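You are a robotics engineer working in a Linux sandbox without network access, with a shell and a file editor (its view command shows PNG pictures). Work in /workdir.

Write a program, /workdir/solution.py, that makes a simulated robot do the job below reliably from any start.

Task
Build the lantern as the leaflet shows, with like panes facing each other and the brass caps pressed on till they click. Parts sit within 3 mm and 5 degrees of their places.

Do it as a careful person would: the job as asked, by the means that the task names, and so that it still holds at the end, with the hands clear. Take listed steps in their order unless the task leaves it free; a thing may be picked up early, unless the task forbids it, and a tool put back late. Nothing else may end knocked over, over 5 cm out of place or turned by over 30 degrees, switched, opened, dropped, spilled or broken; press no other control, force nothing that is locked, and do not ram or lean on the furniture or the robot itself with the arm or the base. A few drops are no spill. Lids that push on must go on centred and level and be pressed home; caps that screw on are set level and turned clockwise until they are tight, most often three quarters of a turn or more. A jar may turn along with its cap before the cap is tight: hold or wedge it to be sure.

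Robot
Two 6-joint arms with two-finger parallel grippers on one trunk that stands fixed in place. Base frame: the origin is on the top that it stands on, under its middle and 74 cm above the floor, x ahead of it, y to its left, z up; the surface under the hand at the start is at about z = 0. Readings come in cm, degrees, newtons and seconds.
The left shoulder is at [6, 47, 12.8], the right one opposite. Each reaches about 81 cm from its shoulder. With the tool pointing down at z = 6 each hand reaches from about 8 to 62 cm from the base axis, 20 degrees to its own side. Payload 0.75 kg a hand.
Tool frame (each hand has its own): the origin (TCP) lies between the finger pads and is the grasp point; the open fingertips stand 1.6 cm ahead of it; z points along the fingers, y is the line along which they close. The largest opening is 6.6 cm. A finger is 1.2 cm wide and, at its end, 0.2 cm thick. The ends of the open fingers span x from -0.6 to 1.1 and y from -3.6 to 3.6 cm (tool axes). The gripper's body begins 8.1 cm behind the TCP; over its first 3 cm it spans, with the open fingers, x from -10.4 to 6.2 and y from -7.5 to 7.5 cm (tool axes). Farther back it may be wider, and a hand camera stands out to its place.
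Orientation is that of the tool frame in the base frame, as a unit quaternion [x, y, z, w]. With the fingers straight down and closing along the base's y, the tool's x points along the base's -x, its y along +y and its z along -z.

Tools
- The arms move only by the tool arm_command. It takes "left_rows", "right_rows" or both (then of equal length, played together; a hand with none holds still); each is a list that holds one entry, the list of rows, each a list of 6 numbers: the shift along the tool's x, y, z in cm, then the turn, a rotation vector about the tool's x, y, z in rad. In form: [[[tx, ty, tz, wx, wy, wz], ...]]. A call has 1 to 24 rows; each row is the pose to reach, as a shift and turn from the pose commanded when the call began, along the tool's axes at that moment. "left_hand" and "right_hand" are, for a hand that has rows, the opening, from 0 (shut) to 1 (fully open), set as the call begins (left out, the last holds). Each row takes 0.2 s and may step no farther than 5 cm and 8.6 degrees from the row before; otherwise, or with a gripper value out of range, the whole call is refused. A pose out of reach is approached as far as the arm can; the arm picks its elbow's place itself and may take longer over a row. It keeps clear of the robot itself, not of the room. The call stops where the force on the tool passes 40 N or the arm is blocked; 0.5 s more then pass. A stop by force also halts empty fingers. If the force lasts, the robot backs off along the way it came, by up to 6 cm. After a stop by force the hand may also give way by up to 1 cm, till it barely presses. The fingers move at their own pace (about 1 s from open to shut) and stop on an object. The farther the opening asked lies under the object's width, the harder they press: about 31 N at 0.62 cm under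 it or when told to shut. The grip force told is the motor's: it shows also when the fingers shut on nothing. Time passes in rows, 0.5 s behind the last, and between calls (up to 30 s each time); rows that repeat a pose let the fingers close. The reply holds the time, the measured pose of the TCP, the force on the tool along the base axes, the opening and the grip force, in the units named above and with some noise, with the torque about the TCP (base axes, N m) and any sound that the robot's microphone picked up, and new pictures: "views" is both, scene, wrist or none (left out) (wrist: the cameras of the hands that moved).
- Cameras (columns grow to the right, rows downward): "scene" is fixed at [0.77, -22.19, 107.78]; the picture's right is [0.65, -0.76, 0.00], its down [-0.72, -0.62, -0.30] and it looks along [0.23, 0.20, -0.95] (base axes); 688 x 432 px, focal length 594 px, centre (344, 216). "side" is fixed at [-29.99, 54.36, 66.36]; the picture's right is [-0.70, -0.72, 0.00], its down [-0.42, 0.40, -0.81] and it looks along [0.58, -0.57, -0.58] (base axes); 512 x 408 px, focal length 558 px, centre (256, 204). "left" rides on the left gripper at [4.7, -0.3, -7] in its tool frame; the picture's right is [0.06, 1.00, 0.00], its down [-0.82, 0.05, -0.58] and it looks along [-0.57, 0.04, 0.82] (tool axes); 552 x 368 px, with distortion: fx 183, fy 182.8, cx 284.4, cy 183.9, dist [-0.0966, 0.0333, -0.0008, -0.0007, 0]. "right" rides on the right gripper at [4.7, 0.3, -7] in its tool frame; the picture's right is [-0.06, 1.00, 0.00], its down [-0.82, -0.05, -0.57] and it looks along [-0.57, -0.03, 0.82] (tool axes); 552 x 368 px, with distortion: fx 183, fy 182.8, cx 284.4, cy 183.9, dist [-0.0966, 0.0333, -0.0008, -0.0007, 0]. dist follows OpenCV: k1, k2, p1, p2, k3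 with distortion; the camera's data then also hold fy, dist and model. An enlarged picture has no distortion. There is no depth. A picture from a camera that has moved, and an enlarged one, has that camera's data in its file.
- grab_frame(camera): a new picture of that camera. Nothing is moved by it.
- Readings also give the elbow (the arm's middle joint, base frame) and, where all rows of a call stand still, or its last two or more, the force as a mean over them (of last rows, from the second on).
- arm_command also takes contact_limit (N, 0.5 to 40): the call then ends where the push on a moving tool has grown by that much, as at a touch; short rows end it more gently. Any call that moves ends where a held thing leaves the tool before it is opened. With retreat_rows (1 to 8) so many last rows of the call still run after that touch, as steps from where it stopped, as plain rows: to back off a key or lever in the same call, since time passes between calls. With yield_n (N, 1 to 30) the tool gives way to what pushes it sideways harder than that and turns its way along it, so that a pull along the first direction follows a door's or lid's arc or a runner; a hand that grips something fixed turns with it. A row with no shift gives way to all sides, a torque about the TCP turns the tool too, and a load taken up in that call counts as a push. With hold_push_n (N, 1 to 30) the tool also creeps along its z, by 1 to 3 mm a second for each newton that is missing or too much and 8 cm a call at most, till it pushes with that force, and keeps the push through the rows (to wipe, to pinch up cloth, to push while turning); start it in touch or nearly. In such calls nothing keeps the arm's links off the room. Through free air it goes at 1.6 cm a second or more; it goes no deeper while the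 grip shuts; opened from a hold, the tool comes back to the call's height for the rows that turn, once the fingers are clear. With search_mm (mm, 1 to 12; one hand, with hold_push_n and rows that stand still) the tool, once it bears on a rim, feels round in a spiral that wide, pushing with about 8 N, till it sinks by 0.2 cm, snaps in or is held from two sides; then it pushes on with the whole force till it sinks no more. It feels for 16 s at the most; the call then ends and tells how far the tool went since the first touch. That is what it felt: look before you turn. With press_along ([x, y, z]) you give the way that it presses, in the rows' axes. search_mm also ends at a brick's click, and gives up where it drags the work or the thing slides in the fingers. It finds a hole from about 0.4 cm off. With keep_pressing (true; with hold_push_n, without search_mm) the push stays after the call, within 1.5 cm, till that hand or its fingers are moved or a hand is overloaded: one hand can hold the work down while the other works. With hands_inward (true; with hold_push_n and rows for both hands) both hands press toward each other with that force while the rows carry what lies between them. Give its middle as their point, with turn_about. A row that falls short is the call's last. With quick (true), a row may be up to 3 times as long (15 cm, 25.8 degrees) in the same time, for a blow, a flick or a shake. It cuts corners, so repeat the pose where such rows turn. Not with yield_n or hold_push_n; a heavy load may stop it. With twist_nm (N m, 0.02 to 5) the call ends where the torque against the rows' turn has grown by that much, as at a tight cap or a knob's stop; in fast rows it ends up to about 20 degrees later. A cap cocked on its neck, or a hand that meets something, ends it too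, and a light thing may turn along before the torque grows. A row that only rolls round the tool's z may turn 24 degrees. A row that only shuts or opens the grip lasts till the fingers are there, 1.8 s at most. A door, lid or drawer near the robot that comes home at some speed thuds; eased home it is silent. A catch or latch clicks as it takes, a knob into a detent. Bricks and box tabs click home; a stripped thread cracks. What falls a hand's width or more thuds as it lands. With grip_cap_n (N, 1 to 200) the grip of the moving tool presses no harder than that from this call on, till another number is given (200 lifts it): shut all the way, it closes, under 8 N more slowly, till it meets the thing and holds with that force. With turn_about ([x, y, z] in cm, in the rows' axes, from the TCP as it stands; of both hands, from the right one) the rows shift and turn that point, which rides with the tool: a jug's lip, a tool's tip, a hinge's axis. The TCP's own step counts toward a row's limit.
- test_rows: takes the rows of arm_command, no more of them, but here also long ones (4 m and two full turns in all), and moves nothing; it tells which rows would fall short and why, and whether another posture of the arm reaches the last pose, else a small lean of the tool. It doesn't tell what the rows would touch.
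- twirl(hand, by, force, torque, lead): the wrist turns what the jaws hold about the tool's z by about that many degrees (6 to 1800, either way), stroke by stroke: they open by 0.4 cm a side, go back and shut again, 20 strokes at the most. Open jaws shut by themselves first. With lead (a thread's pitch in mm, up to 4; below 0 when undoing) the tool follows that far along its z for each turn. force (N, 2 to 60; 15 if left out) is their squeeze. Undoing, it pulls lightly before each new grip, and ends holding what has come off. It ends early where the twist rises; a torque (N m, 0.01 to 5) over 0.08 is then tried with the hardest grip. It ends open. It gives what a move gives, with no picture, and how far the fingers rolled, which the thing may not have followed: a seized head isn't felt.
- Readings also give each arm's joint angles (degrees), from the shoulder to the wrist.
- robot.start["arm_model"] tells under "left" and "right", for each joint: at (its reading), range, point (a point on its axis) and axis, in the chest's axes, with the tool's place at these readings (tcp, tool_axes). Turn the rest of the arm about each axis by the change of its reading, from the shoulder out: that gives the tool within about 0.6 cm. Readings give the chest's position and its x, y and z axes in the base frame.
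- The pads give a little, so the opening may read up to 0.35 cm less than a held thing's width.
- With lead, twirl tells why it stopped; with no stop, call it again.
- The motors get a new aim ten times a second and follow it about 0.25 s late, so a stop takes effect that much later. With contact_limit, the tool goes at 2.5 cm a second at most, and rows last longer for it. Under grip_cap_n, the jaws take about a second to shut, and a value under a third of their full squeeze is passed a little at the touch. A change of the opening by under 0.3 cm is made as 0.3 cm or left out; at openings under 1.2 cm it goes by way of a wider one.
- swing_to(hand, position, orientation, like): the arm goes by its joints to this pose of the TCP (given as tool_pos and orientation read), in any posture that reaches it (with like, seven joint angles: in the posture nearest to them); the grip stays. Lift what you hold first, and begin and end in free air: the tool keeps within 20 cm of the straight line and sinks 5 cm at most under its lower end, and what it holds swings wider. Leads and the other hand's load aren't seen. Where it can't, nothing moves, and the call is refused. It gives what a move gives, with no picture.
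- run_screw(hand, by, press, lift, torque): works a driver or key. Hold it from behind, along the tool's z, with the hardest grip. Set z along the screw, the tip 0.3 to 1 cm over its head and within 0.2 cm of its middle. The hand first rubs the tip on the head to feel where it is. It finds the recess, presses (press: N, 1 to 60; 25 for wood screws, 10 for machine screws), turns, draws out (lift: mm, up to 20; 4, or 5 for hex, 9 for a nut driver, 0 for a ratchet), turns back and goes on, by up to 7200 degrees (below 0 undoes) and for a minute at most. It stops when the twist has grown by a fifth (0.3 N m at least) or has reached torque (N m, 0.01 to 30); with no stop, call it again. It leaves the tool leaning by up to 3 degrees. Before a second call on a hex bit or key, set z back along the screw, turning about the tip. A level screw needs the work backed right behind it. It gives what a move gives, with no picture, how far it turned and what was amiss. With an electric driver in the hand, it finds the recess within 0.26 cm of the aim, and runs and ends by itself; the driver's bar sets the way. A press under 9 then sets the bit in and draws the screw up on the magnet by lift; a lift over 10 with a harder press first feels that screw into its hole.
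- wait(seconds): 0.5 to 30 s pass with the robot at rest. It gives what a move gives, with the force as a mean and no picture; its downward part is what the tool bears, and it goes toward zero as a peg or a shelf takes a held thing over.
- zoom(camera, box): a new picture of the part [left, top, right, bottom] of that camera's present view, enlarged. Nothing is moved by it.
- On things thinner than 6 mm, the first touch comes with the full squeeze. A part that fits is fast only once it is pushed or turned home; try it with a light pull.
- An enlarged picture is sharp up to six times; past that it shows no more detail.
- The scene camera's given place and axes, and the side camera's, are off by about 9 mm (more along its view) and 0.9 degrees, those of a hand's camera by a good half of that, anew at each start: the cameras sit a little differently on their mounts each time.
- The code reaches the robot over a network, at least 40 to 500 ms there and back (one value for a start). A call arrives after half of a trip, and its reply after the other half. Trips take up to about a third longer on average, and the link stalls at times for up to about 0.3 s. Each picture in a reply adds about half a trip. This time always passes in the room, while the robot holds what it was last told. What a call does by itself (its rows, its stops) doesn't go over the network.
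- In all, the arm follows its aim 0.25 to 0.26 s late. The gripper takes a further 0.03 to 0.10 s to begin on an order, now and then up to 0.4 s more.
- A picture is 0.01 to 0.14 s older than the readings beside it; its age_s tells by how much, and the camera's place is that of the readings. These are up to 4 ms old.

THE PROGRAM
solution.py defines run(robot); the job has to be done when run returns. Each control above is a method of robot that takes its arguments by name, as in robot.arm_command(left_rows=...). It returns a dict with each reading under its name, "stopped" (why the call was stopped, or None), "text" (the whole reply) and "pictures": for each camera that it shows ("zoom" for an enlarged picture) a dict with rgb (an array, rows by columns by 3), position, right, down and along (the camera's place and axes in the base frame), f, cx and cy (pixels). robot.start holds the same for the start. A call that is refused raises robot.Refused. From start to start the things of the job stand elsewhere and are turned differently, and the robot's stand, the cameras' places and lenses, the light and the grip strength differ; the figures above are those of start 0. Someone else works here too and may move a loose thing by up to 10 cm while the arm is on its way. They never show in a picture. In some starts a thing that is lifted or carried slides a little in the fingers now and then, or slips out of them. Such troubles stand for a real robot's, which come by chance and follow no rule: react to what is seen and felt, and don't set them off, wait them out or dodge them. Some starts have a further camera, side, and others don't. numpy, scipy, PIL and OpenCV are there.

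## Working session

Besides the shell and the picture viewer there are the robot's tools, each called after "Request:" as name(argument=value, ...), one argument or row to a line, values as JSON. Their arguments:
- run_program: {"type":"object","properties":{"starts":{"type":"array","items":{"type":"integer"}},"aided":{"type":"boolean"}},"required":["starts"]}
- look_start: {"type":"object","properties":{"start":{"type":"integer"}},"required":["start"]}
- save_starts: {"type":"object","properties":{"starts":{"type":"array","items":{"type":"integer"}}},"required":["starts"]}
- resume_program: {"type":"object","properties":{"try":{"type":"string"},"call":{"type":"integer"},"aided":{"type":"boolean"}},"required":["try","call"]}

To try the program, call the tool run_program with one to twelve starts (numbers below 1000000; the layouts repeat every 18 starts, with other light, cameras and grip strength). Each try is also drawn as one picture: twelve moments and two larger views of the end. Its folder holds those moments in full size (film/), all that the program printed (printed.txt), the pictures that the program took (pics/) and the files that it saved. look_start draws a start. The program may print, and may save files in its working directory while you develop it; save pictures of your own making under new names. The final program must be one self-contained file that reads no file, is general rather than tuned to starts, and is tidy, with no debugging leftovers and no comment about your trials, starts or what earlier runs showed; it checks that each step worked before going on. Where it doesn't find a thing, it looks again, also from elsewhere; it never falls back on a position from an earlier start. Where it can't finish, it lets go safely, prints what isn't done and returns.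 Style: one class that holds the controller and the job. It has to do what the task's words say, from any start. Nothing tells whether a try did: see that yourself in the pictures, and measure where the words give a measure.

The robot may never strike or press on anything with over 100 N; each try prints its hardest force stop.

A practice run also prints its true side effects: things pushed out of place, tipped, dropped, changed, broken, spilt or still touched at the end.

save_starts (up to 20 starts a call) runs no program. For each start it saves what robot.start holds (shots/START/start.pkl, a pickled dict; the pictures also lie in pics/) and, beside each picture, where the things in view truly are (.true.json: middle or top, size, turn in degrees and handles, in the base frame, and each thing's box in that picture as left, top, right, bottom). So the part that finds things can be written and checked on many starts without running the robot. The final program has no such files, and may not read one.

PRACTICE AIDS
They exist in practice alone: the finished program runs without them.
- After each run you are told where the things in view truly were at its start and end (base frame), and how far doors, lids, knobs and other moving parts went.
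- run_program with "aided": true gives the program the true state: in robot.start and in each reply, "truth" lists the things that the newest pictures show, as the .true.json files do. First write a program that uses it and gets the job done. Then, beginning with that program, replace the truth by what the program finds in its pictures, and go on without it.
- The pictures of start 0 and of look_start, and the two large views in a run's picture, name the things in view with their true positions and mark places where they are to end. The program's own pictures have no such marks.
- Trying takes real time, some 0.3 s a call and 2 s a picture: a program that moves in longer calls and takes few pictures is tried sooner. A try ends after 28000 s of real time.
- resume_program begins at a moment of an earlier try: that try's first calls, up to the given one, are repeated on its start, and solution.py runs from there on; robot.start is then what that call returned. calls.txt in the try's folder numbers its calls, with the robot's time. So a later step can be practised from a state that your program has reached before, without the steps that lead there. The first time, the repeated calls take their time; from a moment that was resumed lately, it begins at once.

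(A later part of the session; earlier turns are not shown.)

```bash
cd /workdir; cat src/e_control.py src/f_looking.py
```

```text
# ---------------------------------------------------------------- the job

class LanternBuilder:
    """Drives both arms, keeps track of the kit and builds the lantern."""

    def __init__(self, robot):
        self.robot = robot
        self.lenses = robot.start["pictures"]
        self.rng = np.random.default_rng(0)
        self.arms = [self.new_arm(name, side) for name, side in zip(HANDS, (-1, 1))]
        self.bodies = []
        self.cameras = {}
        self.board_colours = {}
        self.robot_pose = np.eye(4)
        self.snapped = False
        self.candle, self.lid, *self.caps = map(new_part, ["candle", "lid"] + ["cap"] * 4)
        self.posts = {}
        self.read(robot.start)

    def new_arm(self, name, side):
        start = self.robot.start
        tool = pose(Rotation.from_quat(start[name + "_orientation"]).as_matrix(), start[name + "_tool_pos"])
        return Record(name=name, side=side, shoulder=pose(None, SHOULDER * (1, -side, 1)), q=None, aim=None,
                      factors=LEAD_FACTORS.copy(), factor_doubt=np.diag(LEAD_DEVIATIONS.ravel() ** 2),
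                      width=FULL_OPENING, held=None, grip=None, sightings=[],
                      mount=inverse(tool) @ camera_pose(start["pictures"][name]),
                      calibration=np.zeros(len(CALIBRATION_PRIOR)), doubt=np.diag(CALIBRATION_PRIOR ** 2))

    def other(self, arm):
        return self.arms[arm is self.arms[0]]

    # ------------------------------------------------------------ readings and kinematics

    def read(self, reply):
        """Takes in a reply. The tool's pose is told more finely than the joints, so both are used."""
        self.snapped |= any(sound in reply["text"].lower() for sound in ("snap", "click"))
        weights = 1 / np.r_[[0.012] * 3, [0.0009] * 3]
        for arm in self.arms:
            q = np.delete(np.array(reply[arm.name + "_joint angles"], float), 2)
            told = pose(Rotation.from_quat(reply[arm.name + "_orientation"]).as_matrix(),
                        reply[arm.name + "_tool_pos"])
            J = tool_jacobian(arm.side, q) * weights[:, None]
            miss = offset(told, arm.shoulder @ link_poses(arm.side, q)[3]) * weights
            arm.q = q + np.linalg.solve(J.T @ J + np.eye(6) / 0.035 ** 2, J.T @ miss)
            arm.width = reply[arm.name + "_width"]
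            arm.force = np.array(reply[arm.name + "_wrist_force"])
            if arm.held:
                arm.held.T = self.tool(arm) @ arm.grip
                if arm.width < 0.4 * HANDLING[arm.held.kind].width:
                    arm.held.lost, arm.held = True, None

    def foot(self, arm, calibration):
        return self.robot_pose @ arm.shoulder @ small_poses(calibration[..., 8:14])

    def links(self, arm, q=None, calibration=None):
        q = arm.q if q is None else q
        calibration = arm.calibration if calibration is None else calibration
        foot = self.foot(arm, calibration)
        return [foot @ T for T in link_poses(arm.side, q + joint_errors(q, calibration))]

    def tool(self, arm, q=None):
        """Where the tool truly is at these joint readings."""
        return self.links(arm, q)[3]

    def eye(self, arm, q, calibration):
        return self.links(arm, q, calibration)[3] @ arm.mount @ small_poses(calibration[..., 14:])

    def solve(self, arm, T):
        """The joint readings at which the tool truly has these poses."""
        true = joint_angles(arm.side, inverse(self.foot(arm, arm.calibration)) @ T)
        return true - joint_errors(true - arm.calibration[:6], arm.calibration)

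    # ------------------------------------------------------------ moving

    def send(self, arm, aims, opening=None):
        """Plays joint aims as rows. Tells whether they all ran."""
        poses, last = [link_poses(arm.side, arm.aim)[3]], arm.aim
        for aim in aims:
            step = offset(link_poses(arm.side, aim)[3], poses[-1])
            count = int(max(np.linalg.norm(step[:3]) / 4.6, np.degrees(np.linalg.norm(step[3:])) / 8.2)) + 1
            poses += list(link_poses(arm.side, np.linspace(last, aim, count + 1)[1:])[3])
            last = aim
        hand = {} if opening is None else {arm.name + "_hand": float(np.clip(opening / FULL_OPENING, 0, 1))}
        for first in range(0, len(poses) - 1, 24):
            rows = offset(inverse(poses[first]) @ np.array(poses[first + 1:first + 25]), np.eye(4))
            reply = self.robot.arm_command(**{arm.name + "_rows": [rows.tolist()]}, **hand)
            self.read(reply)
            hand = {}
            if reply["stopped"] or "out of reach" in reply["text"]:
                self.take_aim(arm, arm.q)
                return False
        arm.aim = last
        return True

    def aims_for(self, arm, q, directions):
        """The aims that bring the joints to q when they move in these directions (0: at rest)."""
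        aims = q + (lead_terms(arm.side, q, directions) * arm.factors).sum(-1)
        if arm.held:
            weight = 0.0981 * HANDLING[arm.held.kind].mass
            aims -= weight * lever_arms(arm.side, q, apply(arm.grip, arm.held.shape.centre)) / STIFFNESS
        return aims

    def take_aim(self, arm, q):
        """Rows count from the commanded pose; a swing to a posture close by makes that pose known."""
        aim = self.aims_for(arm, q, np.zeros(6))
        T = arm.shoulder @ link_poses(arm.side, aim)[3]
        try:
            self.read(self.robot.swing_to(hand=arm.name, position=T[:3, 3].tolist(),
                                          orientation=Rotation.from_matrix(T[:3, :3]).as_quat().tolist(),
                                          like=np.insert(aim, 2, 0).tolist()))
        except self.robot.Refused:
            aim = self.aims_for(arm, arm.q, np.zeros(6))
        arm.aim = aim

    def follow(self, arm, path, opening=None, touching=False):
        """Leads the joints along a path, each aim running ahead by what friction holds back."""
        start = trailing = arm.q
        directions = []
        for q in path:
            trailing = np.clip(trailing, q - 0.03, q + 0.03)
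            directions.append((q - trailing) / 0.03)
        aims = list(self.aims_for(arm, np.array(path), np.array(directions)))
        done = self.send(arm, aims + aims[-1:], opening)
        if done and not touching:
            self.learn_leads(arm, start, path[-1], directions[-1])
        return done

    def learn_leads(self, arm, start, goal, directions):
        """Updates the lead factors from where the joints have come to rest in free air."""
        moved = arm.q - start
        directions = np.where(abs(goal - start) > 0.08, directions, np.where(abs(moved) > 0.12, np.sign(moved), 0))
        used = np.flatnonzero(abs(directions) > 0.9)
        arm.factor_doubt += np.kron(np.eye(6), np.diag([0.02 + 0.05 * min(abs(moved).max() / 30, 1), 0, 0, 0]) ** 2)
        H = (np.eye(6)[:, :, None] * lead_terms(arm.side, arm.q, directions)).reshape(6, 24)[used]
        miss = (arm.aim - self.aims_for(arm, arm.q, directions))[used]
        wobble = np.linalg.inv(tool_jacobian(arm.side, arm.q))[used, 3:] * np.radians(0.22)
        S = H @ arm.factor_doubt @ H.T + wobble @ wobble.T + 0.07 ** 2 * np.eye(len(used))
        if len(used) and miss @ np.linalg.solve(S, miss) < 60:
            gain = np.linalg.solve(S, H @ arm.factor_doubt).T
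            arm.factors += (gain @ miss).reshape(6, 4)
            arm.factor_doubt -= gain @ H @ arm.factor_doubt

    def forget_leads(self, arm):
        """Leads that were learnt while the hand touched something are wrong, so the learning starts anew."""
        arm.factors, arm.factor_doubt = LEAD_FACTORS.copy(), np.diag(LEAD_DEVIATIONS.ravel() ** 2)

    def set_fingers(self, arm, opening):
        return self.send(arm, [arm.aim] * 3, opening)

    def glide(self, arm, T, pace=1.0, opening=None, touching=False):
        """Moves the tool in a straight line, by pace cm a row. Tells whether it could."""
        start = self.tool(arm)
        step = offset(T, start)
        count = int(max(np.linalg.norm(step[:3]), np.degrees(np.linalg.norm(step[3:])) / 3) / pace) + 1
        path = self.solve(arm, np.array([nudged(start, step * (k + 1) / count) for k in range(count)]))
        if not np.isfinite(path).all() or abs(np.diff(np.vstack([arm.q, path]), axis=0)).max() > 25:
            return False
        return self.follow(arm, path, opening, touching)

    def settle(self, arm, T, point=(0, 0, 0), within=0.1, rounds=4, pace=0.6):
        """Glides to T, and again till this point of the tool is where T wants it. Tells the miss."""
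        goal = T
        for _ in range(rounds):
            if not self.glide(arm, goal, pace):
                return np.inf
            now = self.tool(arm)
            miss = apply(T, point) - apply(now, point)
            askew = np.degrees(np.linalg.norm(offset(T, now)[3:])) > 1.0
            if np.linalg.norm(miss * (1, 1, 0.5)) < within and not askew:
                break
            goal = T if askew else shifted(now, miss)
        return np.linalg.norm(miss * (1, 1, 0.5))

    def arm_bodies(self, arm, q=None, width=None):
        """The links from the turret out, then the two fingers."""
        links = self.links(arm, q)
        half = (arm.width if width is None else width) / 2
        return ([Record(shape=s, T=T) for s, T in zip(LINK_SHAPES, links)]
                + [Record(shape=s, T=links[3] @ at(0, side * half, 0)) for s, side in zip(FINGERS, (-1, 1))])

    def surroundings(self, arm):
        return self.without(arm.held) + self.arm_bodies(self.other(arm))

    def clearance(self, arm, q, things, limit, width=None):
        """Room between the things and the arm in this posture, with what it holds."""
        parts = self.arm_bodies(arm, q, width)[2:]
        if arm.held:
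            parts.append(Record(shape=arm.held.shape, T=parts[1].T @ arm.grip))
        return least_gap(parts, things, min(limit, self.room_at_foot(arm, parts[1:], limit + 2) - 1.5))

    def room_at_foot(self, arm, parts, limit):
        """The robot keeps a hand well away from its own arm's foot."""
        return least_gap(parts, [Record(shape=FOOT_ZONE, T=self.robot_pose @ arm.shoulder)], limit)

    def home(self, arm):
        return np.array([-8.0, -32.0, 118.0, 0.0, 72.0, 0.0])

    def route(self, arm, goal, margin):
        """Postures to pass on the way to the goal that keep the margin, or None."""
        things = self.surroundings(arm)
        ends = [(self.tool(arm, q)[:3, 3], self.clearance(arm, q, things, margin)) for q in (arm.q, goal)]

        def clear(a, b):
            count = int(self.effort(arm, a, b) * 2.5) + 2
            for q in sorted(np.linspace(a, b, count + 1)[1:], key=lambda q: abs(q - (a + b) / 2).sum()):
                place = self.tool(arm, q)[:3, 3]
                need = min(margin, *(gap - 0.3 + 0.2 * np.linalg.norm(place - end) for end, gap in ends))
                if self.clearance(arm, q, things, need) < need:
                    return False
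            return True

        def raised(q, lift, fold):
            return np.clip(q + (0, -lift, fold, 0, 0, 0), JOINT_RANGE[0] - 5, JOINT_RANGE[1] + 3)

        ways = [[]]
        for lift, fold in ((7, 0), (14, 0), (20, 12), (28, 5), (35, 30)):
            first, second = raised(arm.q, lift, fold), raised(goal, lift, fold)
            ways += [[(first + second) / 2], [first, second]]
        ways += [[self.home(arm)], [raised(arm.q, 14, 0), self.home(arm), raised(goal, 14, 0)]]
        for _ in range(40):
            ways.append([raised(q + self.rng.normal(size=6) * (12, 0, 0, 15, 15, 30), *self.rng.uniform(-5, 35, 2))
                         for q in (arm.q, goal)])
        for way in ways:
            stops = [arm.q, *way, goal]
            if all(clear(a, b) for a, b in zip(stops, stops[1:])):
                return stops
        return None

    def effort(self, arm, a, b):
        """The rows that a move by the joints takes at full pace."""
        T = link_poses(arm.side, np.linspace(a, b, 9))[3]
        steps = offset(T[1:], T[:-1])
        return 8 * max(np.linalg.norm(steps[:, :3], axis=1).max() / 3.8,
                       np.degrees(np.linalg.norm(steps[:, 3:], axis=1)).max() / 7.5, abs(b - a).max() / 80)

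    def travel(self, arm, goal, margin=2.5, opening=None):
        """Takes the arm through free air to a posture, sending the other arm home if it is in the way."""
        if not np.isfinite(goal).all():
            return False
        other = self.other(arm)
        crowded = self.clearance(arm, goal, self.arm_bodies(other), 3) < 3
        stops = None if crowded else self.route(arm, goal, margin)
        if stops is None and abs(other.q - self.home(other)).max() > 5:
            self.go_through(other, self.route(other, self.home(other), margin))
        return self.go_through(arm, stops or self.route(arm, goal, margin) or self.route(arm, goal, margin / 2), opening)

    def go_through(self, arm, stops, opening=None):
        if stops is None:
            return False
        path = []
        for a, b in zip(stops, stops[1:]):
            count = int(self.effort(arm, a, b)) + 4
            pace = np.minimum(np.minimum(np.arange(count) + 1, count - np.arange(count)), 3)
            path += list(a + np.outer(np.cumsum(pace) / pace.sum(), b - a))
        done = self.follow(arm, path, opening)
        if done and np.linalg.norm((self.tool(arm) - self.tool(arm, path[-1]))[:3, 3]) > 1.1:
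            print("RESET LEADS", arm.q - path[-1])  #D
            self.forget_leads(arm)
        return done

    # ------------------------------------------------------------ looking

    def add(self, kind, T):
        self.bodies.append(new_part(kind, T))
        return self.bodies[-1]

    def all_of(self, kind):
        return [b for b in self.bodies if b.kind == kind]

    def without(self, *parts):
        return [b for b in self.bodies if not any(b is part for part in parts)]

    def eye_jacobian(self, arm, q):
        """The camera's poses in these postures, and how they change with the calibration."""
        count = len(arm.calibration)
        T = self.eye(arm, q[:, None], arm.calibration + np.vstack([np.zeros(count), 1e-3 * np.eye(count)]))
        steps = offset(T[:, 1:].reshape(-1, 4, 4), np.repeat(T[:, 0], count, 0))
        return T[:, 0], steps.reshape(len(q), count, 6).transpose(0, 2, 1) * 1e3

    def camera(self, name, q=None):
        """The pose of a camera and its covariance."""
        if name not in HANDS:
            return self.cameras[name].T, self.cameras[name].covariance
        arm = self.arms[HANDS.index(name)]
        (T,), (J,) = self.eye_jacobian(arm, (arm.q if q is None else q)[None])
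        return T, J @ arm.doubt @ J.T + spread(0.08, 0.15)

    def look(self, name, points=None, most=6.0):
        """A picture, enlarged up to `most` times so that it just holds the points."""
        lens = self.lenses[name]
        size = np.array(lens["rgb"].shape[1::-1], float)
        middle, factor = size / 2, 1.0
        if points is not None:
            local = apply(inverse(self.camera(name)[0]), points)
            uv = np.clip(local[:, :2] / np.maximum(local[:, 2:], 0.1), -1.6, 1.6)
            k1, k2 = lens["dist"][:2] if "dist" in lens else (0, 0)
            r2 = (uv * uv).sum(1, keepdims=True)
            uv = np.clip(uv * (1 + k1 * r2 + k2 * r2 * r2) * lens["f"] + (lens["cx"], lens["cy"]), 0, size)
            middle = (uv.min(0) + uv.max(0)) / 2
            factor = np.clip((size / (np.ptp(uv, axis=0) + 8)).min(), 1, most)
        half = size / factor / 2
        middle = np.clip(middle, half, size - half)
        reply = self.robot.zoom(camera=name, box=np.r_[middle - half, middle + half].round().astype(int).tolist())
        return self.view_of(name, reply["pictures"]["zoom"])

    def view_of(self, name, picture):
        q = self.arms[HANDS.index(name)].q if name in HANDS else None
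        view = make_view(picture, *self.camera(name, q))
        view.name, view.q, view.prior = name, q, view.T
        for arm in self.arms:
            if arm.name == name:
                view.riders = [Record(shape=b.shape, T=inverse(view.T) @ b.T) for b in self.arm_bodies(arm)]
            else:
                view.blockers += self.arm_bodies(arm)
        return view

    def scenery(self):
        return [b for b in self.bodies if b.kind not in ("robot", "table")]

    def edge_groups(self, views, bodies, step):
        """The visible edges of the bodies, as `search_edges` takes them."""
        groups = []
        for view in views:
            found = [edge_geometry(view, b.T, *visible_edges(view, b, self.without(b) + [b], step, -20)) for b in bodies]
            groups.append((view, np.vstack([f[0] for f in found]), np.vstack([f[2] for f in found])))
        return groups

    def register(self, view):
        """Finds a camera that may be well off its expected pose. Tells whether the kit was found."""
        landmarks = [b for b in self.bodies if b.kind in ("board", "base", "frame", "post", "pane")]
        view.blockers += [b for b in self.bodies if not any(b is m for m in landmarks + view.blockers)]
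        points, shades = shade_chart()
        shown = in_picture(view, points, -50) & ~hidden(view.T[:3, 3], points, landmarks + view.blockers)
        best = Record(match=-1)
        for _ in range(3):
            view.T = view.prior
            covariance = view.covariance
            if np.trace(covariance[:3, :3]) > 0.6 ** 2 and shown.sum() > 40:
                step = search_shades(view, points[shown], shades[shown], view.T[:3, 3], covariance, self.rng)
                view.T, covariance = nudged_against(view.T, step), spread(0.5, 0.8)
            step = search_edges(self.edge_groups([view], landmarks, 14), view.T[:3, 3], covariance, self.rng)
            view.T = nudged_against(view.T, step)
            adjust([view], landmarks, [], (6, 4, 3, 2, 1.5, 1.2, 1.2))
            if view.match > best.match:
                best = Record(T=view.T, match=view.match, count=view.count, fitted=view.fitted)
            if view.match > 0.55:
                break
        vars(view).update(vars(best))
        bare = points[(shades == 1) & in_picture(view, points)]
        column, row = project(view, bare[~unseen(view, bare, self.bodies)]).astype(int).T
        if len(row) > 30:
            self.board_colours.setdefault(view.name, []).append(np.median(colour_terms(view.rgb[row, column]), 0))
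        return view.match > 0.5 and view.count > 200

    def learn(self, view):
        """Improves a camera's calibration from a picture in which the kit was found well."""
        if view.match < 0.35 or view.count < 100:
            return
        if view.name not in HANDS:
            self.cameras[view.name] = Record(T=view.T, covariance=view.fitted + spread(0.1, 0.06))
            return
        arm = self.arms[HANDS.index(view.name)]
        arm.sightings.append((view.q, view.T, np.linalg.inv(4 * view.fitted + spread(0.05, 0.1))))
        q, seen, weights = map(np.array, zip(*arm.sightings))
        for _ in range(3):
            T, J = self.eye_jacobian(arm, q)
            miss = offset(seen, T)
            surprise = np.einsum("ni,nij,nj->n", miss, weights, miss)
            W = weights / (1 + surprise / (20 + 2 * np.median(surprise)))[:, None, None]
            arm.doubt = np.linalg.inv(np.diag(CALIBRATION_PRIOR ** -2.0) + (J.transpose(0, 2, 1) @ W @ J).sum(0))
            arm.calibration = arm.calibration + arm.doubt @ (np.einsum("nia,nij,nj->a", J, W, miss)
                                                             - arm.calibration / CALIBRATION_PRIOR ** 2)

    def find_board(self):
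        """Finds the board in the first pictures and from then on keeps all places in its frame."""
        self.add("board", np.eye(4))
        self.base = self.add("base", at(0, 0, MAT_TOP))
        self.frame = self.add("frame", FRAME_REST)
        for kind, rack in (("post", POST_RACK), ("pane", PANE_RACK)):
            for T in rack:
                self.add(kind, T)
        pictures = {name: p for name, p in self.lenses.items() if name not in HANDS}
        best = None
        for x, y, yaw in itertools.product((28, 38), (-10, 0), (0,)):
            self.robot_pose = inverse(at(x, y, 0, yaw))
            self.cameras["scene"] = Record(T=self.robot_pose @ camera_pose(pictures["scene"]),
                                           covariance=spread(0.8, 0.7))
            view = self.view_of("scene", pictures["scene"])
            points, shades = shade_chart()
            shown = ~hidden(view.T[:3, 3], points, self.bodies + view.blockers)
            guess = inverse(nudged(np.eye(4), search_shades(view, points[shown], shades[shown], np.zeros(3),
                                                            spread((5, 5, 0), (0, 0, 8)), self.rng)))
            self.robot_pose = guess @ self.robot_pose
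            self.cameras["scene"].T = guess @ view.T
            view = self.view_of("scene", pictures["scene"])
            self.register(view)
            if best is None or view.match > best.view.match:
                best = Record(view=view, robot_pose=self.robot_pose)
            if view.match > 0.55:
                break
        self.robot_pose = best.robot_pose
        self.learn(best.view)
        views = [best.view]
        for name in pictures.keys() - {"scene"}:
            self.cameras[name] = Record(T=self.robot_pose @ camera_pose(pictures[name]), covariance=spread(1.2, 0.8))
            view = self.view_of(name, pictures[name])
            if self.register(view):
                self.learn(view)
                views.append(view)
            else:
                del self.cameras[name]
        self.bodies += [Record(kind="robot", shape=FIXED_ROBOT, T=self.robot_pose),
                        Record(kind="table", shape=TABLE, T=np.eye(4))]
        self.leaflet = self.add("leaflet", at(18.5, 0, 0))
        self.measure(views, [(self.leaflet, spread((2.5, 3.5, 0.05), (0.05, 0.5, 4)))])

    def measure(self, views, doubts):
        """Fits the cameras and some bodies, given with their covariances, to the pictures."""
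        for view in views:
            view.blockers += [b for b in self.bodies if b.kind in ("robot", "table")]
        for body, covariance in doubts:
            body.prior, body.covariance = body.T, covariance
        for body, covariance in doubts:
            if np.trace(covariance[:3, :3]) > 0.2 ** 2:
                groups = self.edge_groups(views, [body], 7)
                body.T = nudged(body.T, search_edges(groups, body.T[:3, 3], covariance, self.rng))
        adjust(views, self.scenery(), [body for body, _ in doubts])

    def viewpoints(self, arm, target, distances, slants):
        """Postures that show the target clear of the fingers, slanted by these angles from above."""
        mount = pose(spin(0, -20)) @ inverse(arm.mount @ small_poses(arm.calibration[14:]))
        T = np.array([pose(leaning(azimuth, slant, 90 + roll), target) @ at(0, 0, -distance) @ mount
                      for azimuth in range(0, 360, 20) for slant in slants for distance in distances
                      for roll in range(0, 360, 30)])
        q = self.solve(arm, T)
        return q[strain(q) < 1]

    def survey(self, arm, target):
        """Looks at a place from the posture that tells most about the arm's calibration."""
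        options = self.viewpoints(arm, np.r_[target, BOARD_TOP], (33, 38), (10, 25, 40))
        _, J = self.eye_jacobian(arm, options)
        gain = np.linalg.slogdet(J @ arm.doubt @ J.transpose(0, 2, 1) + spread(0.1, 0.2))[1]
        margin = 3.5 if len(arm.sightings) > 1 else 6.0
        things = self.bodies
        for q in options[np.argsort(3 * strain(options) + abs(options - arm.q).max(1) / 60 - gain)]:
            if self.clearance(arm, q, things, margin) >= margin and self.travel(arm, q, margin, FULL_OPENING):
                view = self.look(arm.name)
                if self.register(view):
                    self.learn(view)
                return [view]
        return []

    def calibrate(self, arm):
        """Lets a hand look over its side of the board till its pictures agree with its joints."""
        views = []
        places = [(x, -arm.side * y) for x, y in ((0, 3), (0, 12), (-12, 8), (2, 28), (8, 3), (-3, 0))]
        for turn, place in enumerate(places * 3):
            views += self.survey(arm, place)
            if turn >= len(places) - 1:
                priors = [self.camera(arm.name, view.q) for view in views]
                arm.sightings = []
                for view, (T, covariance) in zip(views, priors):
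                    view.prior, view.covariance = T, covariance + spread(0.15, 0.25)
                    if self.register(view) and np.linalg.norm(offset(view.T, T)[:3]) < 1:
                        self.learn(view)
                if len(arm.sightings) >= 5:
                    break
        self.travel(arm, self.home(arm))
        return views if len(arm.sightings) >= 5 else []
```

```bash
cd /workdir; cat src/g_finding.py src/h_planning.py
```

```text
    # ------------------------------------------------------------ finding parts

    def tint_map(self, view, tint):
        return tinted(view, tint, np.median(self.board_colours.get(view.name) or self.board_colours["scene"], 0))

    def tint_share(self, part, views, tint=None):
        """The share of the part's telling points that show its tint."""
        points, found = apply(part.T, LOOKS[part.kind].points), [[]]
        for view in views if tint or part.tint else ():
            shown = in_picture(view, points) & ~unseen(view, points, self.without(part))
            column, row = project(view, points[shown]).astype(int).T
            found.append(self.tint_map(view, tint or part.tint)[row, column])
        found = np.concatenate(found)
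        return found.sum() / (len(found) + 1)

    def overviews(self):
        """Fresh pictures of the table: from the fixed cameras first, then from hands that go round it."""
        for arm in self.arms:
            self.travel(arm, self.home(arm), opening=FULL_OPENING)
        fields = [np.array(list(itertools.product((-30, 25), (y - 17, y + 17), (2,)))) for y in (-38, -8, 22)]
        views = [self.look(name, field) for name in self.cameras for field in fields]
        for view in views:
            self.measure([view], [])
        yield views
        for places in (((11, 0), (-14, 5), (15, 26), (-12, 30)), ((0, 0), (0, 14), (5, 42), (-22, 18), (-24, -6))):
            views = []
            for arm in self.arms:
                for x, y in places:
                    views += self.survey(arm, (x, -arm.side * y))
                self.travel(arm, self.home(arm))
            yield views

    def traces(self, part, views):
        """Places where the part's tint shows and nothing that is known explains it, the clearest first."""
        corner, cell, areas = np.array([-40.0, -70.0]), 0.5, np.zeros((150, 260), np.float32)
        height = 3.0 if part.kind in ("candle", "lid") else 1.0
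        colourful = [b for b in self.bodies if b.kind not in FLOORS]
        for view in views:
            uv = 2 * np.argwhere(self.tint_map(view, part.tint)[::2, ::2])[:, ::-1]
            stride = len(uv) // 4000 + 1
            rays = np.c_[(uv[::stride] - view.centre) / view.f, np.ones(len(uv[::stride]))] @ view.T[:3, :3].T
            rays = rays[unit(rays)[:, 2] < -0.45]
            rays = rays[~hidden(view.T[:3, 3], view.T[:3, 3] - rays * view.T[2, 3] / rays[:, 2:], colourful, 0.5)]
            seen = np.zeros_like(areas)
            for level in {BOARD_TOP / 2, 3.6, self.frame.T[2, 3] + FRAME_HEIGHT if self.frame.placed else 3.6}:
                depth = (level + height - view.T[2, 3]) / rays[:, 2]
                points = view.T[:3, 3] + depth[:, None] * rays
                index = np.floor((points[:, :2] - corner) / cell).astype(int)
                keep = np.flatnonzero((depth > 5) & ((index >= 0) & (index < areas.shape)).all(1))
                keep = keep[abs(floor_under(points[keep], self.bodies) - level) < 1]
                keep = keep[~unseen(view, points[keep], self.bodies)]
                np.add.at(seen, tuple(index[keep].T), stride * (2 * depth[keep] / view.f) ** 2)
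            areas += cv2.GaussianBlur(np.minimum(seen, 0.5), (0, 0), 3 if part.kind in ("candle", "pane") else 1.5)
        places = []
        while len(places) < 5 and areas.max() > 0.025:
            i, j = np.unravel_index(areas.argmax(), areas.shape)
            places.append(corner + (np.array([i, j]) + 0.5) * cell)
            cv2.circle(areas, (int(j), int(i)), 6, 0, -1)
        return places

    def outlines(self, part, views):
        """For a part without a tint of its own: the place near its last one where its edges fit best."""
        last = part.T
        guesses = [T for step in itertools.product((-8, -4, 0, 4, 8), repeat=2)
                   for T in self.resting(part, last[:2, 3] + step)[:1]]
        self.likeliest(part, views, guesses, spread((2, 2, 0.4), (2, 2, 25)))
        found, part.T = part.T, last
        return [found]

    def resting(self, part, place):
        """The poses in which a part may lie with its telling points at the place."""
        looks, poses = LOOKS[part.kind], []
        for tilt in looks.tilts:
            for heading in range(0, 360 if tilt or part.kind not in ROUND else 1, 30):
                R = spin(2, heading) @ spin(0, tilt)
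                T = pose(R, np.r_[place, 40] - R @ looks.points.mean(0))
                points = apply(T, part.shape.points)
                floor = floor_under(points, [b for b in self.bodies if b.kind in FLOORS])
                levels = np.percentile(floor, (15, 85), method="nearest")
                poses += [shifted(T, (level - points[:, 2].min()) * UP) for level in levels[int(np.ptp(levels) < 0.5):]]
        return poses

    def likeliest(self, part, views, guesses, doubt):
        """Gives the part the pose that fits best, starting from each guess. Tells how well it fits."""
        steady = [Record(**{**vars(view), "prior": view.T, "covariance": view.fitted,
                            "blockers": view.blockers + self.without(part)}) for view in views]
        results = []
        for T in guesses:
            part.T = part.prior = T
            part.covariance = about(doubt, -T[:3, :3] @ LOOKS[part.kind].points.mean(0))
            part.T = nudged(T, search_edges(self.edge_groups(views, [part], 7), T[:3, 3], part.covariance, self.rng))
            for view, original in zip(steady, views):
                view.T = original.T
            adjust(steady, [part], [part], (3, 2, 1.5, 1.2))
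            afloat = max(abs(least_gap([part], self.without(part), 2.0)) - 0.3, 0)
            results.append((part.match * min(part.count / 30, 1) + 0.3 * (self.tint_share(part, views) - afloat), part.T))
        score, part.T = max(results, key=lambda result: result[0])
        return score

    def examine(self, part, guesses, doubt):
        """Looks from two sides for the part in one of these poses. Tells whether it is there."""
        points = np.vstack([apply(T, part.shape.points[::len(part.shape.points) // 12]) for T in guesses])
        middle = points.mean(0)
        frame = np.array(list(itertools.product(*zip(points.min(0) - 1.5, points.max(0) + 1.5))))
        sights = (points + middle) / 2
        views = self.pictures_of(sights, frame, self.cameras)
        self.bodies.append(part)
        part.T = guesses[0]
        for arm in sorted(self.arms, key=lambda arm: arm.side * middle[1]) * 2:
            if sum(view.name in HANDS for view in views) == 0 or len(views) < 2:
                if self.post_hand(arm, sights, views[-1].T[:3, 3] if views else middle, (30, 42, 55), without=part):
                    views.append(self.look(arm.name, frame + 2 * np.sign(frame - middle)))
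        self.bodies = self.without(part)
        if not views:
            return False
        self.measure(views, [])
        self.bodies.append(part)
        self.likeliest(part, views, guesses, doubt)
        part.lost = self.likeliest(part, views, [part.T], spread(0.15, 4)) < (0.65 if part.tint else 0.45)
        if part.lost:
            self.bodies = self.without(part)
        return not part.lost

    def search(self, part, guesses=(), views=()):
        """Looks for a part where it is likely to be, then all over the table. Tells whether it was found."""
        self.bodies = self.without(part)
        if any(self.examine(part, [T], spread((0.3, 0.3, 0.2), 3)) for T in guesses):
            return True
        for pictures in itertools.chain([views], self.overviews()):
            if part.tint:
                trials = (self.resting(part, place) for place in self.traces(part, pictures))
            else:
                trials = [self.outlines(part, pictures)] if pictures else []
            if any(self.examine(part, poses, spread((0.6, 0.6, 0.3), (7, 7, 12))) for poses in trials):
                return True
        return False
    # ------------------------------------------------------------ planning

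    def grasps(self, part):
        """Tool poses in the part's frame, with how far each leans from the part's axis."""
        handling = HANDLING[part.kind]
        up = part.T[2, :3]
        downhill = np.degrees(np.arctan2(-up[1], -up[0]))
        lying = up[2] < 0.7
        anyhow = downhill + (np.array([0, -10, 10]) if lying else np.arange(0, 360, 15))
        leans = (0, 15, 28, 38, 46, 53, 60) + ((68, 78, 90, 100, 112, 125) if lying else ())
        options = [(pose(leaning(azimuth, lean, roll), point) @ at(0, 0, -handling.ahead), lean)
                   for point, azimuths in handling.pads for azimuth in azimuths or anyhow
                   for lean in leans for roll in (0, 180) if lean or not roll]
        return np.array([G for G, _ in options]), np.array([lean for _, lean in options], float)

    def stations(self, part, T, rise):
        """Tool poses round a grasp at T: the grasp itself, drawn back, and lifted."""
        lifted = T.copy()
        lifted[..., 2, 3] += rise
        return T, T @ at(0, 0, -HANDLING[part.kind].back), lifted

    def room(self, arm, part, T, rise, opening, things):
        """The least room that the hand has at a grasp's stations; fingers may come closer."""
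        gap = 2.0
        grasp, back, lifted = self.stations(part, T, rise)
        for station in (grasp, back, (grasp + back) / 2, lifted):
            parts = self.arm_bodies(arm, self.solve(arm, station), opening)
            gap = least_gap(parts[4:], things, gap - 0.7) + 0.7
            gap = least_gap(parts[2:4], things, gap)
            gap = least_gap(parts[3:4], parts[:2], gap + 2) - 2
            gap = min(gap, max(self.room_at_foot(arm, parts[3:], 5.0) - 2.5, 0.8))
            if gap < 0.75:
                break
        return gap

    def plan(self, part, goals, rise, start=None):
        """The best arm and grasp to take the part to one of the goals, which it comes down on from `rise` above."""
        handling = HANDLING[part.kind]
        start = part.T if start is None else start
        grasps, leans = self.grasps(Record(kind=part.kind, T=start))
        goals = np.array(goals)
        lift = min(handling.sink, 2.0) + 1.5
        options = []
        for arm in self.arms:
            picks, puts = start @ grasps, goals[:, None] @ grasps
            costs = [np.max([strain(self.solve(arm, T)) for T in self.stations(part, poses, height)], 0)
                     for poses, height in ((picks, lift), (puts, rise))]
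            off_middle = np.linalg.norm((grasps @ (0, 0, handling.ahead, 1))[:, :2], axis=1)
            total = costs[0] + costs[1] + np.minimum(leans / 45, 1.4) ** 2 + 0.1 * off_middle
            for tried, grasp in part.misses:
                total += 0.8 * (tried is arm) * (np.linalg.norm(offset(grasps, grasp)[:, 3:], axis=1) < 0.5)
            options += [(total[k, g], arm, k, g) for k, g in np.argwhere(np.isfinite(total))]
        options.sort(key=lambda option: option[0])
        best, rooms = None, {}
        things = self.without(part)
        for cost, arm, k, g in options:
            if best and cost >= best.cost:
                break
            for T, height, opening in ((start @ grasps[g], lift, handling.wide), (goals[k] @ grasps[g], rise, handling.loose)):
                key = arm.name, opening, T.round(2).tobytes()
                if key not in rooms:
                    rooms[key] = self.room(arm, part, T, height, opening, things)
                cost += 0.6 * (2 - rooms[key]) ** 2 if rooms[key] >= 0.75 else np.inf
                if cost == np.inf:
                    break
            if cost < (best.cost if best else np.inf):
                best = Record(cost=cost, arm=arm, grasp=grasps[g], goal=goals[k], lift=lift)
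        if best and np.linalg.norm((best.goal - start)[:2, 3]) < 2:
            best.lift = max(lift, best.goal[2, 3] + rise - start[2, 3])
        return best

    def turns(self, part, T):
        """The poses in which the part would sit at T just as well."""
        step = 15 if part.kind in ROUND else {"post": 360, "pane": 180, "frame": 90}[part.kind]
        return [T @ at(0, 0, 0, yaw) for yaw in range(0, 360, step)]

    def post_hand(self, arm, points, other_eye, slants, coming=(), without=None):
        """Takes a free hand to where it sees the points from another side than the other eye does."""
        target = points.mean(0)
        options = np.vstack([arm.q, self.viewpoints(arm, target, (19, 25, 32), slants)])
        screens = self.without(without) + self.arm_bodies(self.other(arm))
        taken = unit(target - other_eye)
        scores, shares = [], {}
        for k, (q, T) in enumerate(zip(options, self.eye(arm, options, arm.calibration))):
            key = T[:3, 3].round(1).tobytes()
            if key not in shares:
                shares[key] = 1 - hidden(T[:3, 3], points, screens).mean()
            sight = target - T[:3, 3]
            useful = angle_between(sight, T[:3, :3] @ spin(0, 20)[:, 2]) < 22 and shares[key] > 0.1
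            scores.append(useful * (20 + 6 * shares[key] - np.linalg.norm(sight) / 14 - strain(q)
                                    - abs(angle_between(sight, -UP) - slants[1]) / 30 - 2 * (unit(sight) @ taken) ** 4
                                    - abs(q - arm.q).max() / 90 + 0.2 * (k == 0)))
        things = self.surroundings(arm) + list(coming)
        for k in np.argsort(np.nan_to_num(scores))[::-1][:150]:
            if scores[k] > 0 and self.clearance(arm, options[k], things, 3.0, FULL_OPENING) >= 3.0:
                if k == 0 or self.go_through(arm, self.route(arm, options[k], 2.5), FULL_OPENING):
                    return True
        return False

    def watch(self, arm, points, postures):
        """Posts the other hand where it sees the points, clear of the arm's coming postures."""
        other = self.other(arm)
        coming = [b for q in postures for b in self.arm_bodies(arm, q)]
        if not self.post_hand(other, points, self.camera(arm.name)[0][:3, 3], (45, 58, 70), coming, arm.held):
            if self.clearance(other, other.q, coming, 3.0) < 3.0:
                self.travel(other, self.home(other))

    def pictures_of(self, points, frame, names=None, without=None):
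        """Pictures that hold the frame, from the cameras that see a good part of the points."""
        views = []
        screens = self.without(without) + [b for arm in self.arms for b in self.arm_bodies(arm)]
        for name in (*HANDS, *self.cameras) if names is None else names:
            T, lens = self.camera(name)[0], self.lenses[name]
            probe = Record(T=T, f=lens["f"], centre=np.array([lens["cx"], lens["cy"]]),
                           size=np.array(lens["rgb"].shape[1::-1]))
            shown = in_picture(probe, points) & ~hidden(T[:3, 3], points, screens)
            if shown.mean() > (0.15 if name in HANDS else 0.5):
                views.append(self.look(name, frame))
        return views
```

```bash
cd /workdir; cat src/i_handling.py
```

```text
    # ------------------------------------------------------------ taking and putting

    def around(self, T, kind, margin):
        """The corners of a box round a part at T."""
        points = apply(T, SHAPES[kind].points)
        return np.array(list(itertools.product(*zip(points.min(0) - margin, points.max(0) + margin))))

    def without_spin(self, part, before):
        """A round part's turn about its own axis can't be seen; it keeps the one that it had."""
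        if part.kind in ROUND:
            turn = Rotation.align_vectors([part.T[:3, 2]], [before[:3, 2]])[0].as_matrix()
            part.T = pose(turn @ before[:3, :3], part.T[:3, 3])

    def inspect(self, arm, part):
        """Measures a part that lies ahead of the hand. Tells whether it is there."""
        before = part.T
        views = [self.look(arm.name, self.around(part.T, part.kind, 3.0))]
        shift, turn = ((0.3, 0.3, 0.05), 2) if part.kind in ROUND else ((0.15, 0.15, 0.03), (0.5, 0.5, 2))
        self.measure(views, [(part, spread(shift, turn))])
        self.without_spin(part, before)
        print("   inspect %s %.2f %.2f" % (part.kind, part.match, self.tint_share(part, views)))  #D
        if part.match + 0.3 * self.tint_share(part, views) < 0.45:
            part.T, part.lost = before, True
        return not part.lost

    def take(self, part, plan):
        """Grasps the part. Tells whether the hand has it."""
        arm, handling = plan.arm, HANDLING[part.kind]
        back = at(0, 0, -handling.back)
        if not self.travel(arm, self.solve(arm, part.T @ plan.grasp @ back), opening=handling.wide):
            return False
        if not self.inspect(arm, part):
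            return False
        T = part.T @ plan.grasp
        self.settle(arm, T @ at(0, 0, 1.5 - handling.back), within=0.25, rounds=2)
        if self.settle(arm, T, within=0.12, rounds=3) < 0.5:
            self.set_fingers(arm, 0)
            print("   shut", arm.width)  #D
            if abs(arm.width - handling.width + 0.1) < 0.4:
                arm.held, arm.grip = part, inverse(self.tool(arm)) @ part.T
                arm.grip[1, 3] -= apply(arm.grip, apply(plan.grasp, (0, 0, handling.ahead)))[1]
                return True
            self.set_fingers(arm, handling.wide)
        self.glide(arm, self.tool(arm) @ back)
        part.lost = True
        return False

    def lift(self, arm, part, height):
        """Lifts the held part clear. If it slips out, the hand draws back."""
        if arm.held is part:
            self.glide(arm, shifted(self.tool(arm), height * UP), 0.5, touching=True)
        if arm.held is not part:
            self.set_fingers(arm, HANDLING[part.kind].wide)
            self.glide(arm, self.tool(arm) @ at(0, 0, -HANDLING[part.kind].back))
        return arm.held is part

    def target_of(self, part, site):
        """The pose at the site that is nearest to the way in which the part is turned now."""
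        T = site.where()
        if part.kind in ROUND:
            return pose(Rotation.align_vectors([T[:3, 2]], [part.T[:3, 2]])[0].as_matrix() @ part.T[:3, :3], T[:3, 3])
        return max(self.turns(part, T), key=lambda option: np.trace(option[:3, :3].T @ part.T[:3, :3]))

    def contact_points(self, part, goal, sink):
        """The part's lowest points as it is now, and where they will first touch."""
        points = part.shape.points
        points = points[points[:, 2] < points[:, 2].min() + 0.5]
        points = points[::max(1, len(points) // 24)]
        return np.vstack([apply(part.T, points), apply(goal, points) + (sink + 0.1) * UP])

    def sight(self, arm, site, slack):
        """Measures the held part, which may have slid, together with what it goes into."""
        part = arm.held
        points = self.contact_points(part, self.target_of(part, site), site.sink)
        frame = np.vstack([points + d for d in np.vstack([np.eye(3), -np.eye(3)]) * 2.5] + [self.tool(arm)[:3, 3]])
        views = self.pictures_of(np.vstack([points, apply(part.T, part.shape.points[::8])]), frame, without=part)
        tool = self.tool(arm)
        best = Record(match=0.25, T=tool @ arm.grip)
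        for slack in (slack, 0.6, 1.5) if views else ():
            part.T = before = tool @ arm.grip
            doubt = about(spread((slack, 0.1, slack), (1.0, 10 * slack, 1.0), tool[:3, :3]), (before - tool)[:3, 3])
            self.measure(views, [(part, doubt)] + site.doubts)
            self.without_spin(part, before)
            if part.match > best.match + 0.05:
                best = Record(match=part.match, T=part.T)
            if part.match > 0.5:
                break
        part.T, arm.grip = best.T, inverse(tool) @ best.T

    def height_over(self, part, site):
        return part.T[2, 3] - site.where()[2, 3]

    def put(self, arm, goal, site):
        """Brings the held part over its site, measures, and lowers it in. Tells whether it went in."""
        part, aside = arm.held, (0, 0)

        def tool_at(height):
            return shifted(self.target_of(part, site) @ inverse(arm.grip), (*aside, height))

        hover = self.solve(arm, shifted(goal @ inverse(arm.grip), site.rise * UP))
        if not any(arm.held is part and self.travel(arm, hover) for _ in range(2)) or arm.held is not part:
            return False
        self.watch(arm, self.contact_points(part, goal, site.sink),
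                   [self.solve(arm, T) for T in self.stations(part, tool_at(0), site.rise)])
        if arm.held is part:
            self.sight(arm, site, 0.3)
        for attempt, aside in enumerate([(0, 0), (0, 0)] + corner_places(0.1)):
            tip = apply(arm.grip, (0, 0, part.shape.points[:, 2].min()))
            if arm.held is part and attempt == 0:
                self.settle(arm, tool_at(site.rise - 0.4), tip, 0.15, 2)
            if arm.held is part:
                self.settle(arm, tool_at(site.sink + 0.7), tip, 0.12, 2)
            if arm.held is part:
                self.sight(arm, site, 0.1 if attempt == 0 else 0.2)
                self.settle(arm, tool_at(site.sink + 0.35), tip, 0.07, 4)
            if arm.held is part and self.lower(arm, site, tool_at):
                return True
            if arm.held is part:
                self.glide(arm, shifted(self.tool(arm), (site.sink + 0.9 - self.height_over(part, site)) * UP), touching=True)
        return False

    def lower(self, arm, site, tool_at):
        """Lowers the held part from just above its site, as long as it meets nothing. Tells whether it is down."""
        part, depth = arm.held, min(site.sink + 0.15, 1.0)
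        self.glide(arm, tool_at(site.sink - depth), 0.25, touching=True)
        print("   entered", offset(part.T, self.target_of(part, site))[:3] - site.sink * UP, arm.force)  #D
        if self.height_over(part, site) > site.sink - 0.5 * depth:
            return False
        for height in np.arange(-0.2, site.sink - depth, 3.3)[::-1]:
            if arm.held is part and self.height_over(part, site) < height + 4.3:
                self.glide(arm, tool_at(height), 0.7, touching=True)
        if arm.held is part and site.snaps:
            self.press(arm, apply(arm.grip, (0, 0, 0)), 0.3, 15)
            if self.snapped:
                return True
        if arm.held is part:
            self.sight(arm, site, 0.2)
        print("   down", offset(part.T, self.target_of(part, site))[:3], arm.force)  #D
        return arm.held is part and self.height_over(part, site) < min(site.sink - 0.6 * depth, 1.0)

    def let_go(self, arm):
        """Opens the fingers and draws them back from the part."""
        handling, arm.held = HANDLING[arm.held.kind], None
        self.follow(arm, [arm.q], touching=True)
        self.set_fingers(arm, handling.loose)
        self.glide(arm, self.tool(arm) @ at(0, 0, -handling.back), 0.8)

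    def put_back(self, arm):
        """Puts the held part down where it was taken from."""
        origin = arm.held.haunts[0]
        self.put(arm, origin, self.site(arm.held, origin.copy, sink=RACK_DEPTH))
        if arm.held:
            self.let_go(arm)

    def sits(self, part, site):
        """Looks at a part that has been let go. Tells whether it sits where it belongs."""
        goal = part.T = self.target_of(part, site)
        points = apply(goal, part.shape.points[::4])
        points = points[~hidden(goal[:3, 3] + 99 * UP, points, [self.base])]
        views = self.pictures_of(points, self.around(goal, part.kind, 2.5), without=part)
        self.measure(views, [(part, spread((0.1, 0.1, 0.3), (0.7, 0.7, 2)))] + site.doubts)
        self.without_spin(part, goal)
        print("   sits", part.kind, "%.2f" % part.match, deg6(offset(part.T, self.target_of(part, site))))  #D
        part.lost = part.match < 0.4
        return not part.lost and self.is_at(part, site)

    def is_at(self, part, site):
        miss = offset(part.T, self.target_of(part, site))
        return np.linalg.norm(miss[:3]) < 0.28 and np.degrees(np.linalg.norm(miss[3:])) < 5

    def carry(self, part, plan, site):
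        """One try at taking a part to a site. If it won't go in, it is put back."""
        arm = plan.arm
        part.misses.append((arm, plan.grasp))
        part.haunts, self.snapped = [part.T], False
        if not self.take(part, plan):
            return False
        seated = self.is_fast(arm) or self.lift(arm, part, plan.lift) and self.put(arm, plan.goal, site)
        if arm.held is part and not seated:
            self.put_back(arm)
        elif np.linalg.norm((part.T - plan.goal)[:2, 3]) < 2:
            part.haunts.insert(0, self.target_of(part, site))
        if arm.held is part:
            self.let_go(arm)
        if not (site.snaps and self.snapped):
            part.lost = not (seated and self.sits(part, site))
        if site.snaps and not self.snapped and not part.lost:
            self.press_dome(part, site)
        if site.snaps and self.snapped:
            part.T, part.lost = self.target_of(part, site), False
        return self.snapped if site.snaps else not part.lost

    # ------------------------------------------------------------ snapping caps on

    def press(self, arm, point, give, most):
        """Pushes straight down with this point of the tool, ever harder, till a snap is heard or it gives way."""
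        levers = lever_arms(arm.side, arm.q, point) / 100
        rest, start = self.aims_for(arm, arm.q, np.sign(levers)), apply(self.tool(arm), point)[2]
        for force in range(6, most + 1, 3):
            print("   press", force, apply(self.tool(arm), point), arm.force)  #D
            if self.snapped or start - apply(self.tool(arm), point)[2] > give or np.linalg.norm(arm.force) > 28:
                break
            if not self.send(arm, rest + np.outer(force - np.array([2, 1, 0]), levers / STIFFNESS)):
                break
        self.follow(arm, [arm.q], touching=True)

    def press_dome(self, cap, site):
        """Where the grip slides before the cap snaps, the fingertips press on its dome."""
        plan = self.plan(Record(kind="dome", T=cap.T, misses=cap.misses), [cap.T], 0)
        if plan is None:
            return
        arm, handling = plan.arm, HANDLING["dome"]
        cap.misses.append((arm, plan.grasp))
        over, tip, back = self.target_of(cap, site) @ plan.grasp, (0, 0, handling.ahead), at(0, 0, -handling.back)
        if self.travel(arm, self.solve(arm, over @ back), 2.0, handling.wide):
            self.settle(arm, over, tip, 0.08)
            self.glide(arm, shifted(over, -0.7 * UP), 0.2, touching=True)
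            self.press(arm, tip, 0.8, 21)
            self.glide(arm, shifted(self.tool(arm), 1.0 * UP), 0.5, touching=True)
            self.glide(arm, self.tool(arm) @ back, touching=True)

    def is_fast(self, arm):
        """A snap may go unheard, so a cap on the frame is first tried with a light pull, which the frame would follow."""
        cap, frame, start = arm.held, self.frame.T, self.tool(arm)
        if cap.kind != "cap" or cap.T[2, 3] < BASE_HEIGHT + POST_HEIGHT:
            return False
        if not self.snapped:
            self.glide(arm, shifted(start, 0.9 * UP), 0.25, touching=True)
        if not self.snapped and arm.held is cap:
            self.frame.T = shifted(frame, 0.4 * UP)
            self.sight(arm, self.site(cap, cap.T.copy, [(self.frame, spread((0.06, 0.06, 0.4), (1.5, 1.5, 0.5)))]), 0.3)
            print("   pull", (self.tool(arm) - start)[2, 3], (inverse(self.frame.T) @ cap.T)[2, 3] - FRAME_HEIGHT, (self.frame.T - frame)[2, 3], self.frame.match)  #D
            self.snapped = (inverse(self.frame.T) @ cap.T)[2, 3] < FRAME_HEIGHT + 0.55
            self.frame.T = frame
        if self.snapped:
            self.glide(arm, shifted(start, -0.2 * UP), 0.25, touching=True)
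        return self.snapped
```

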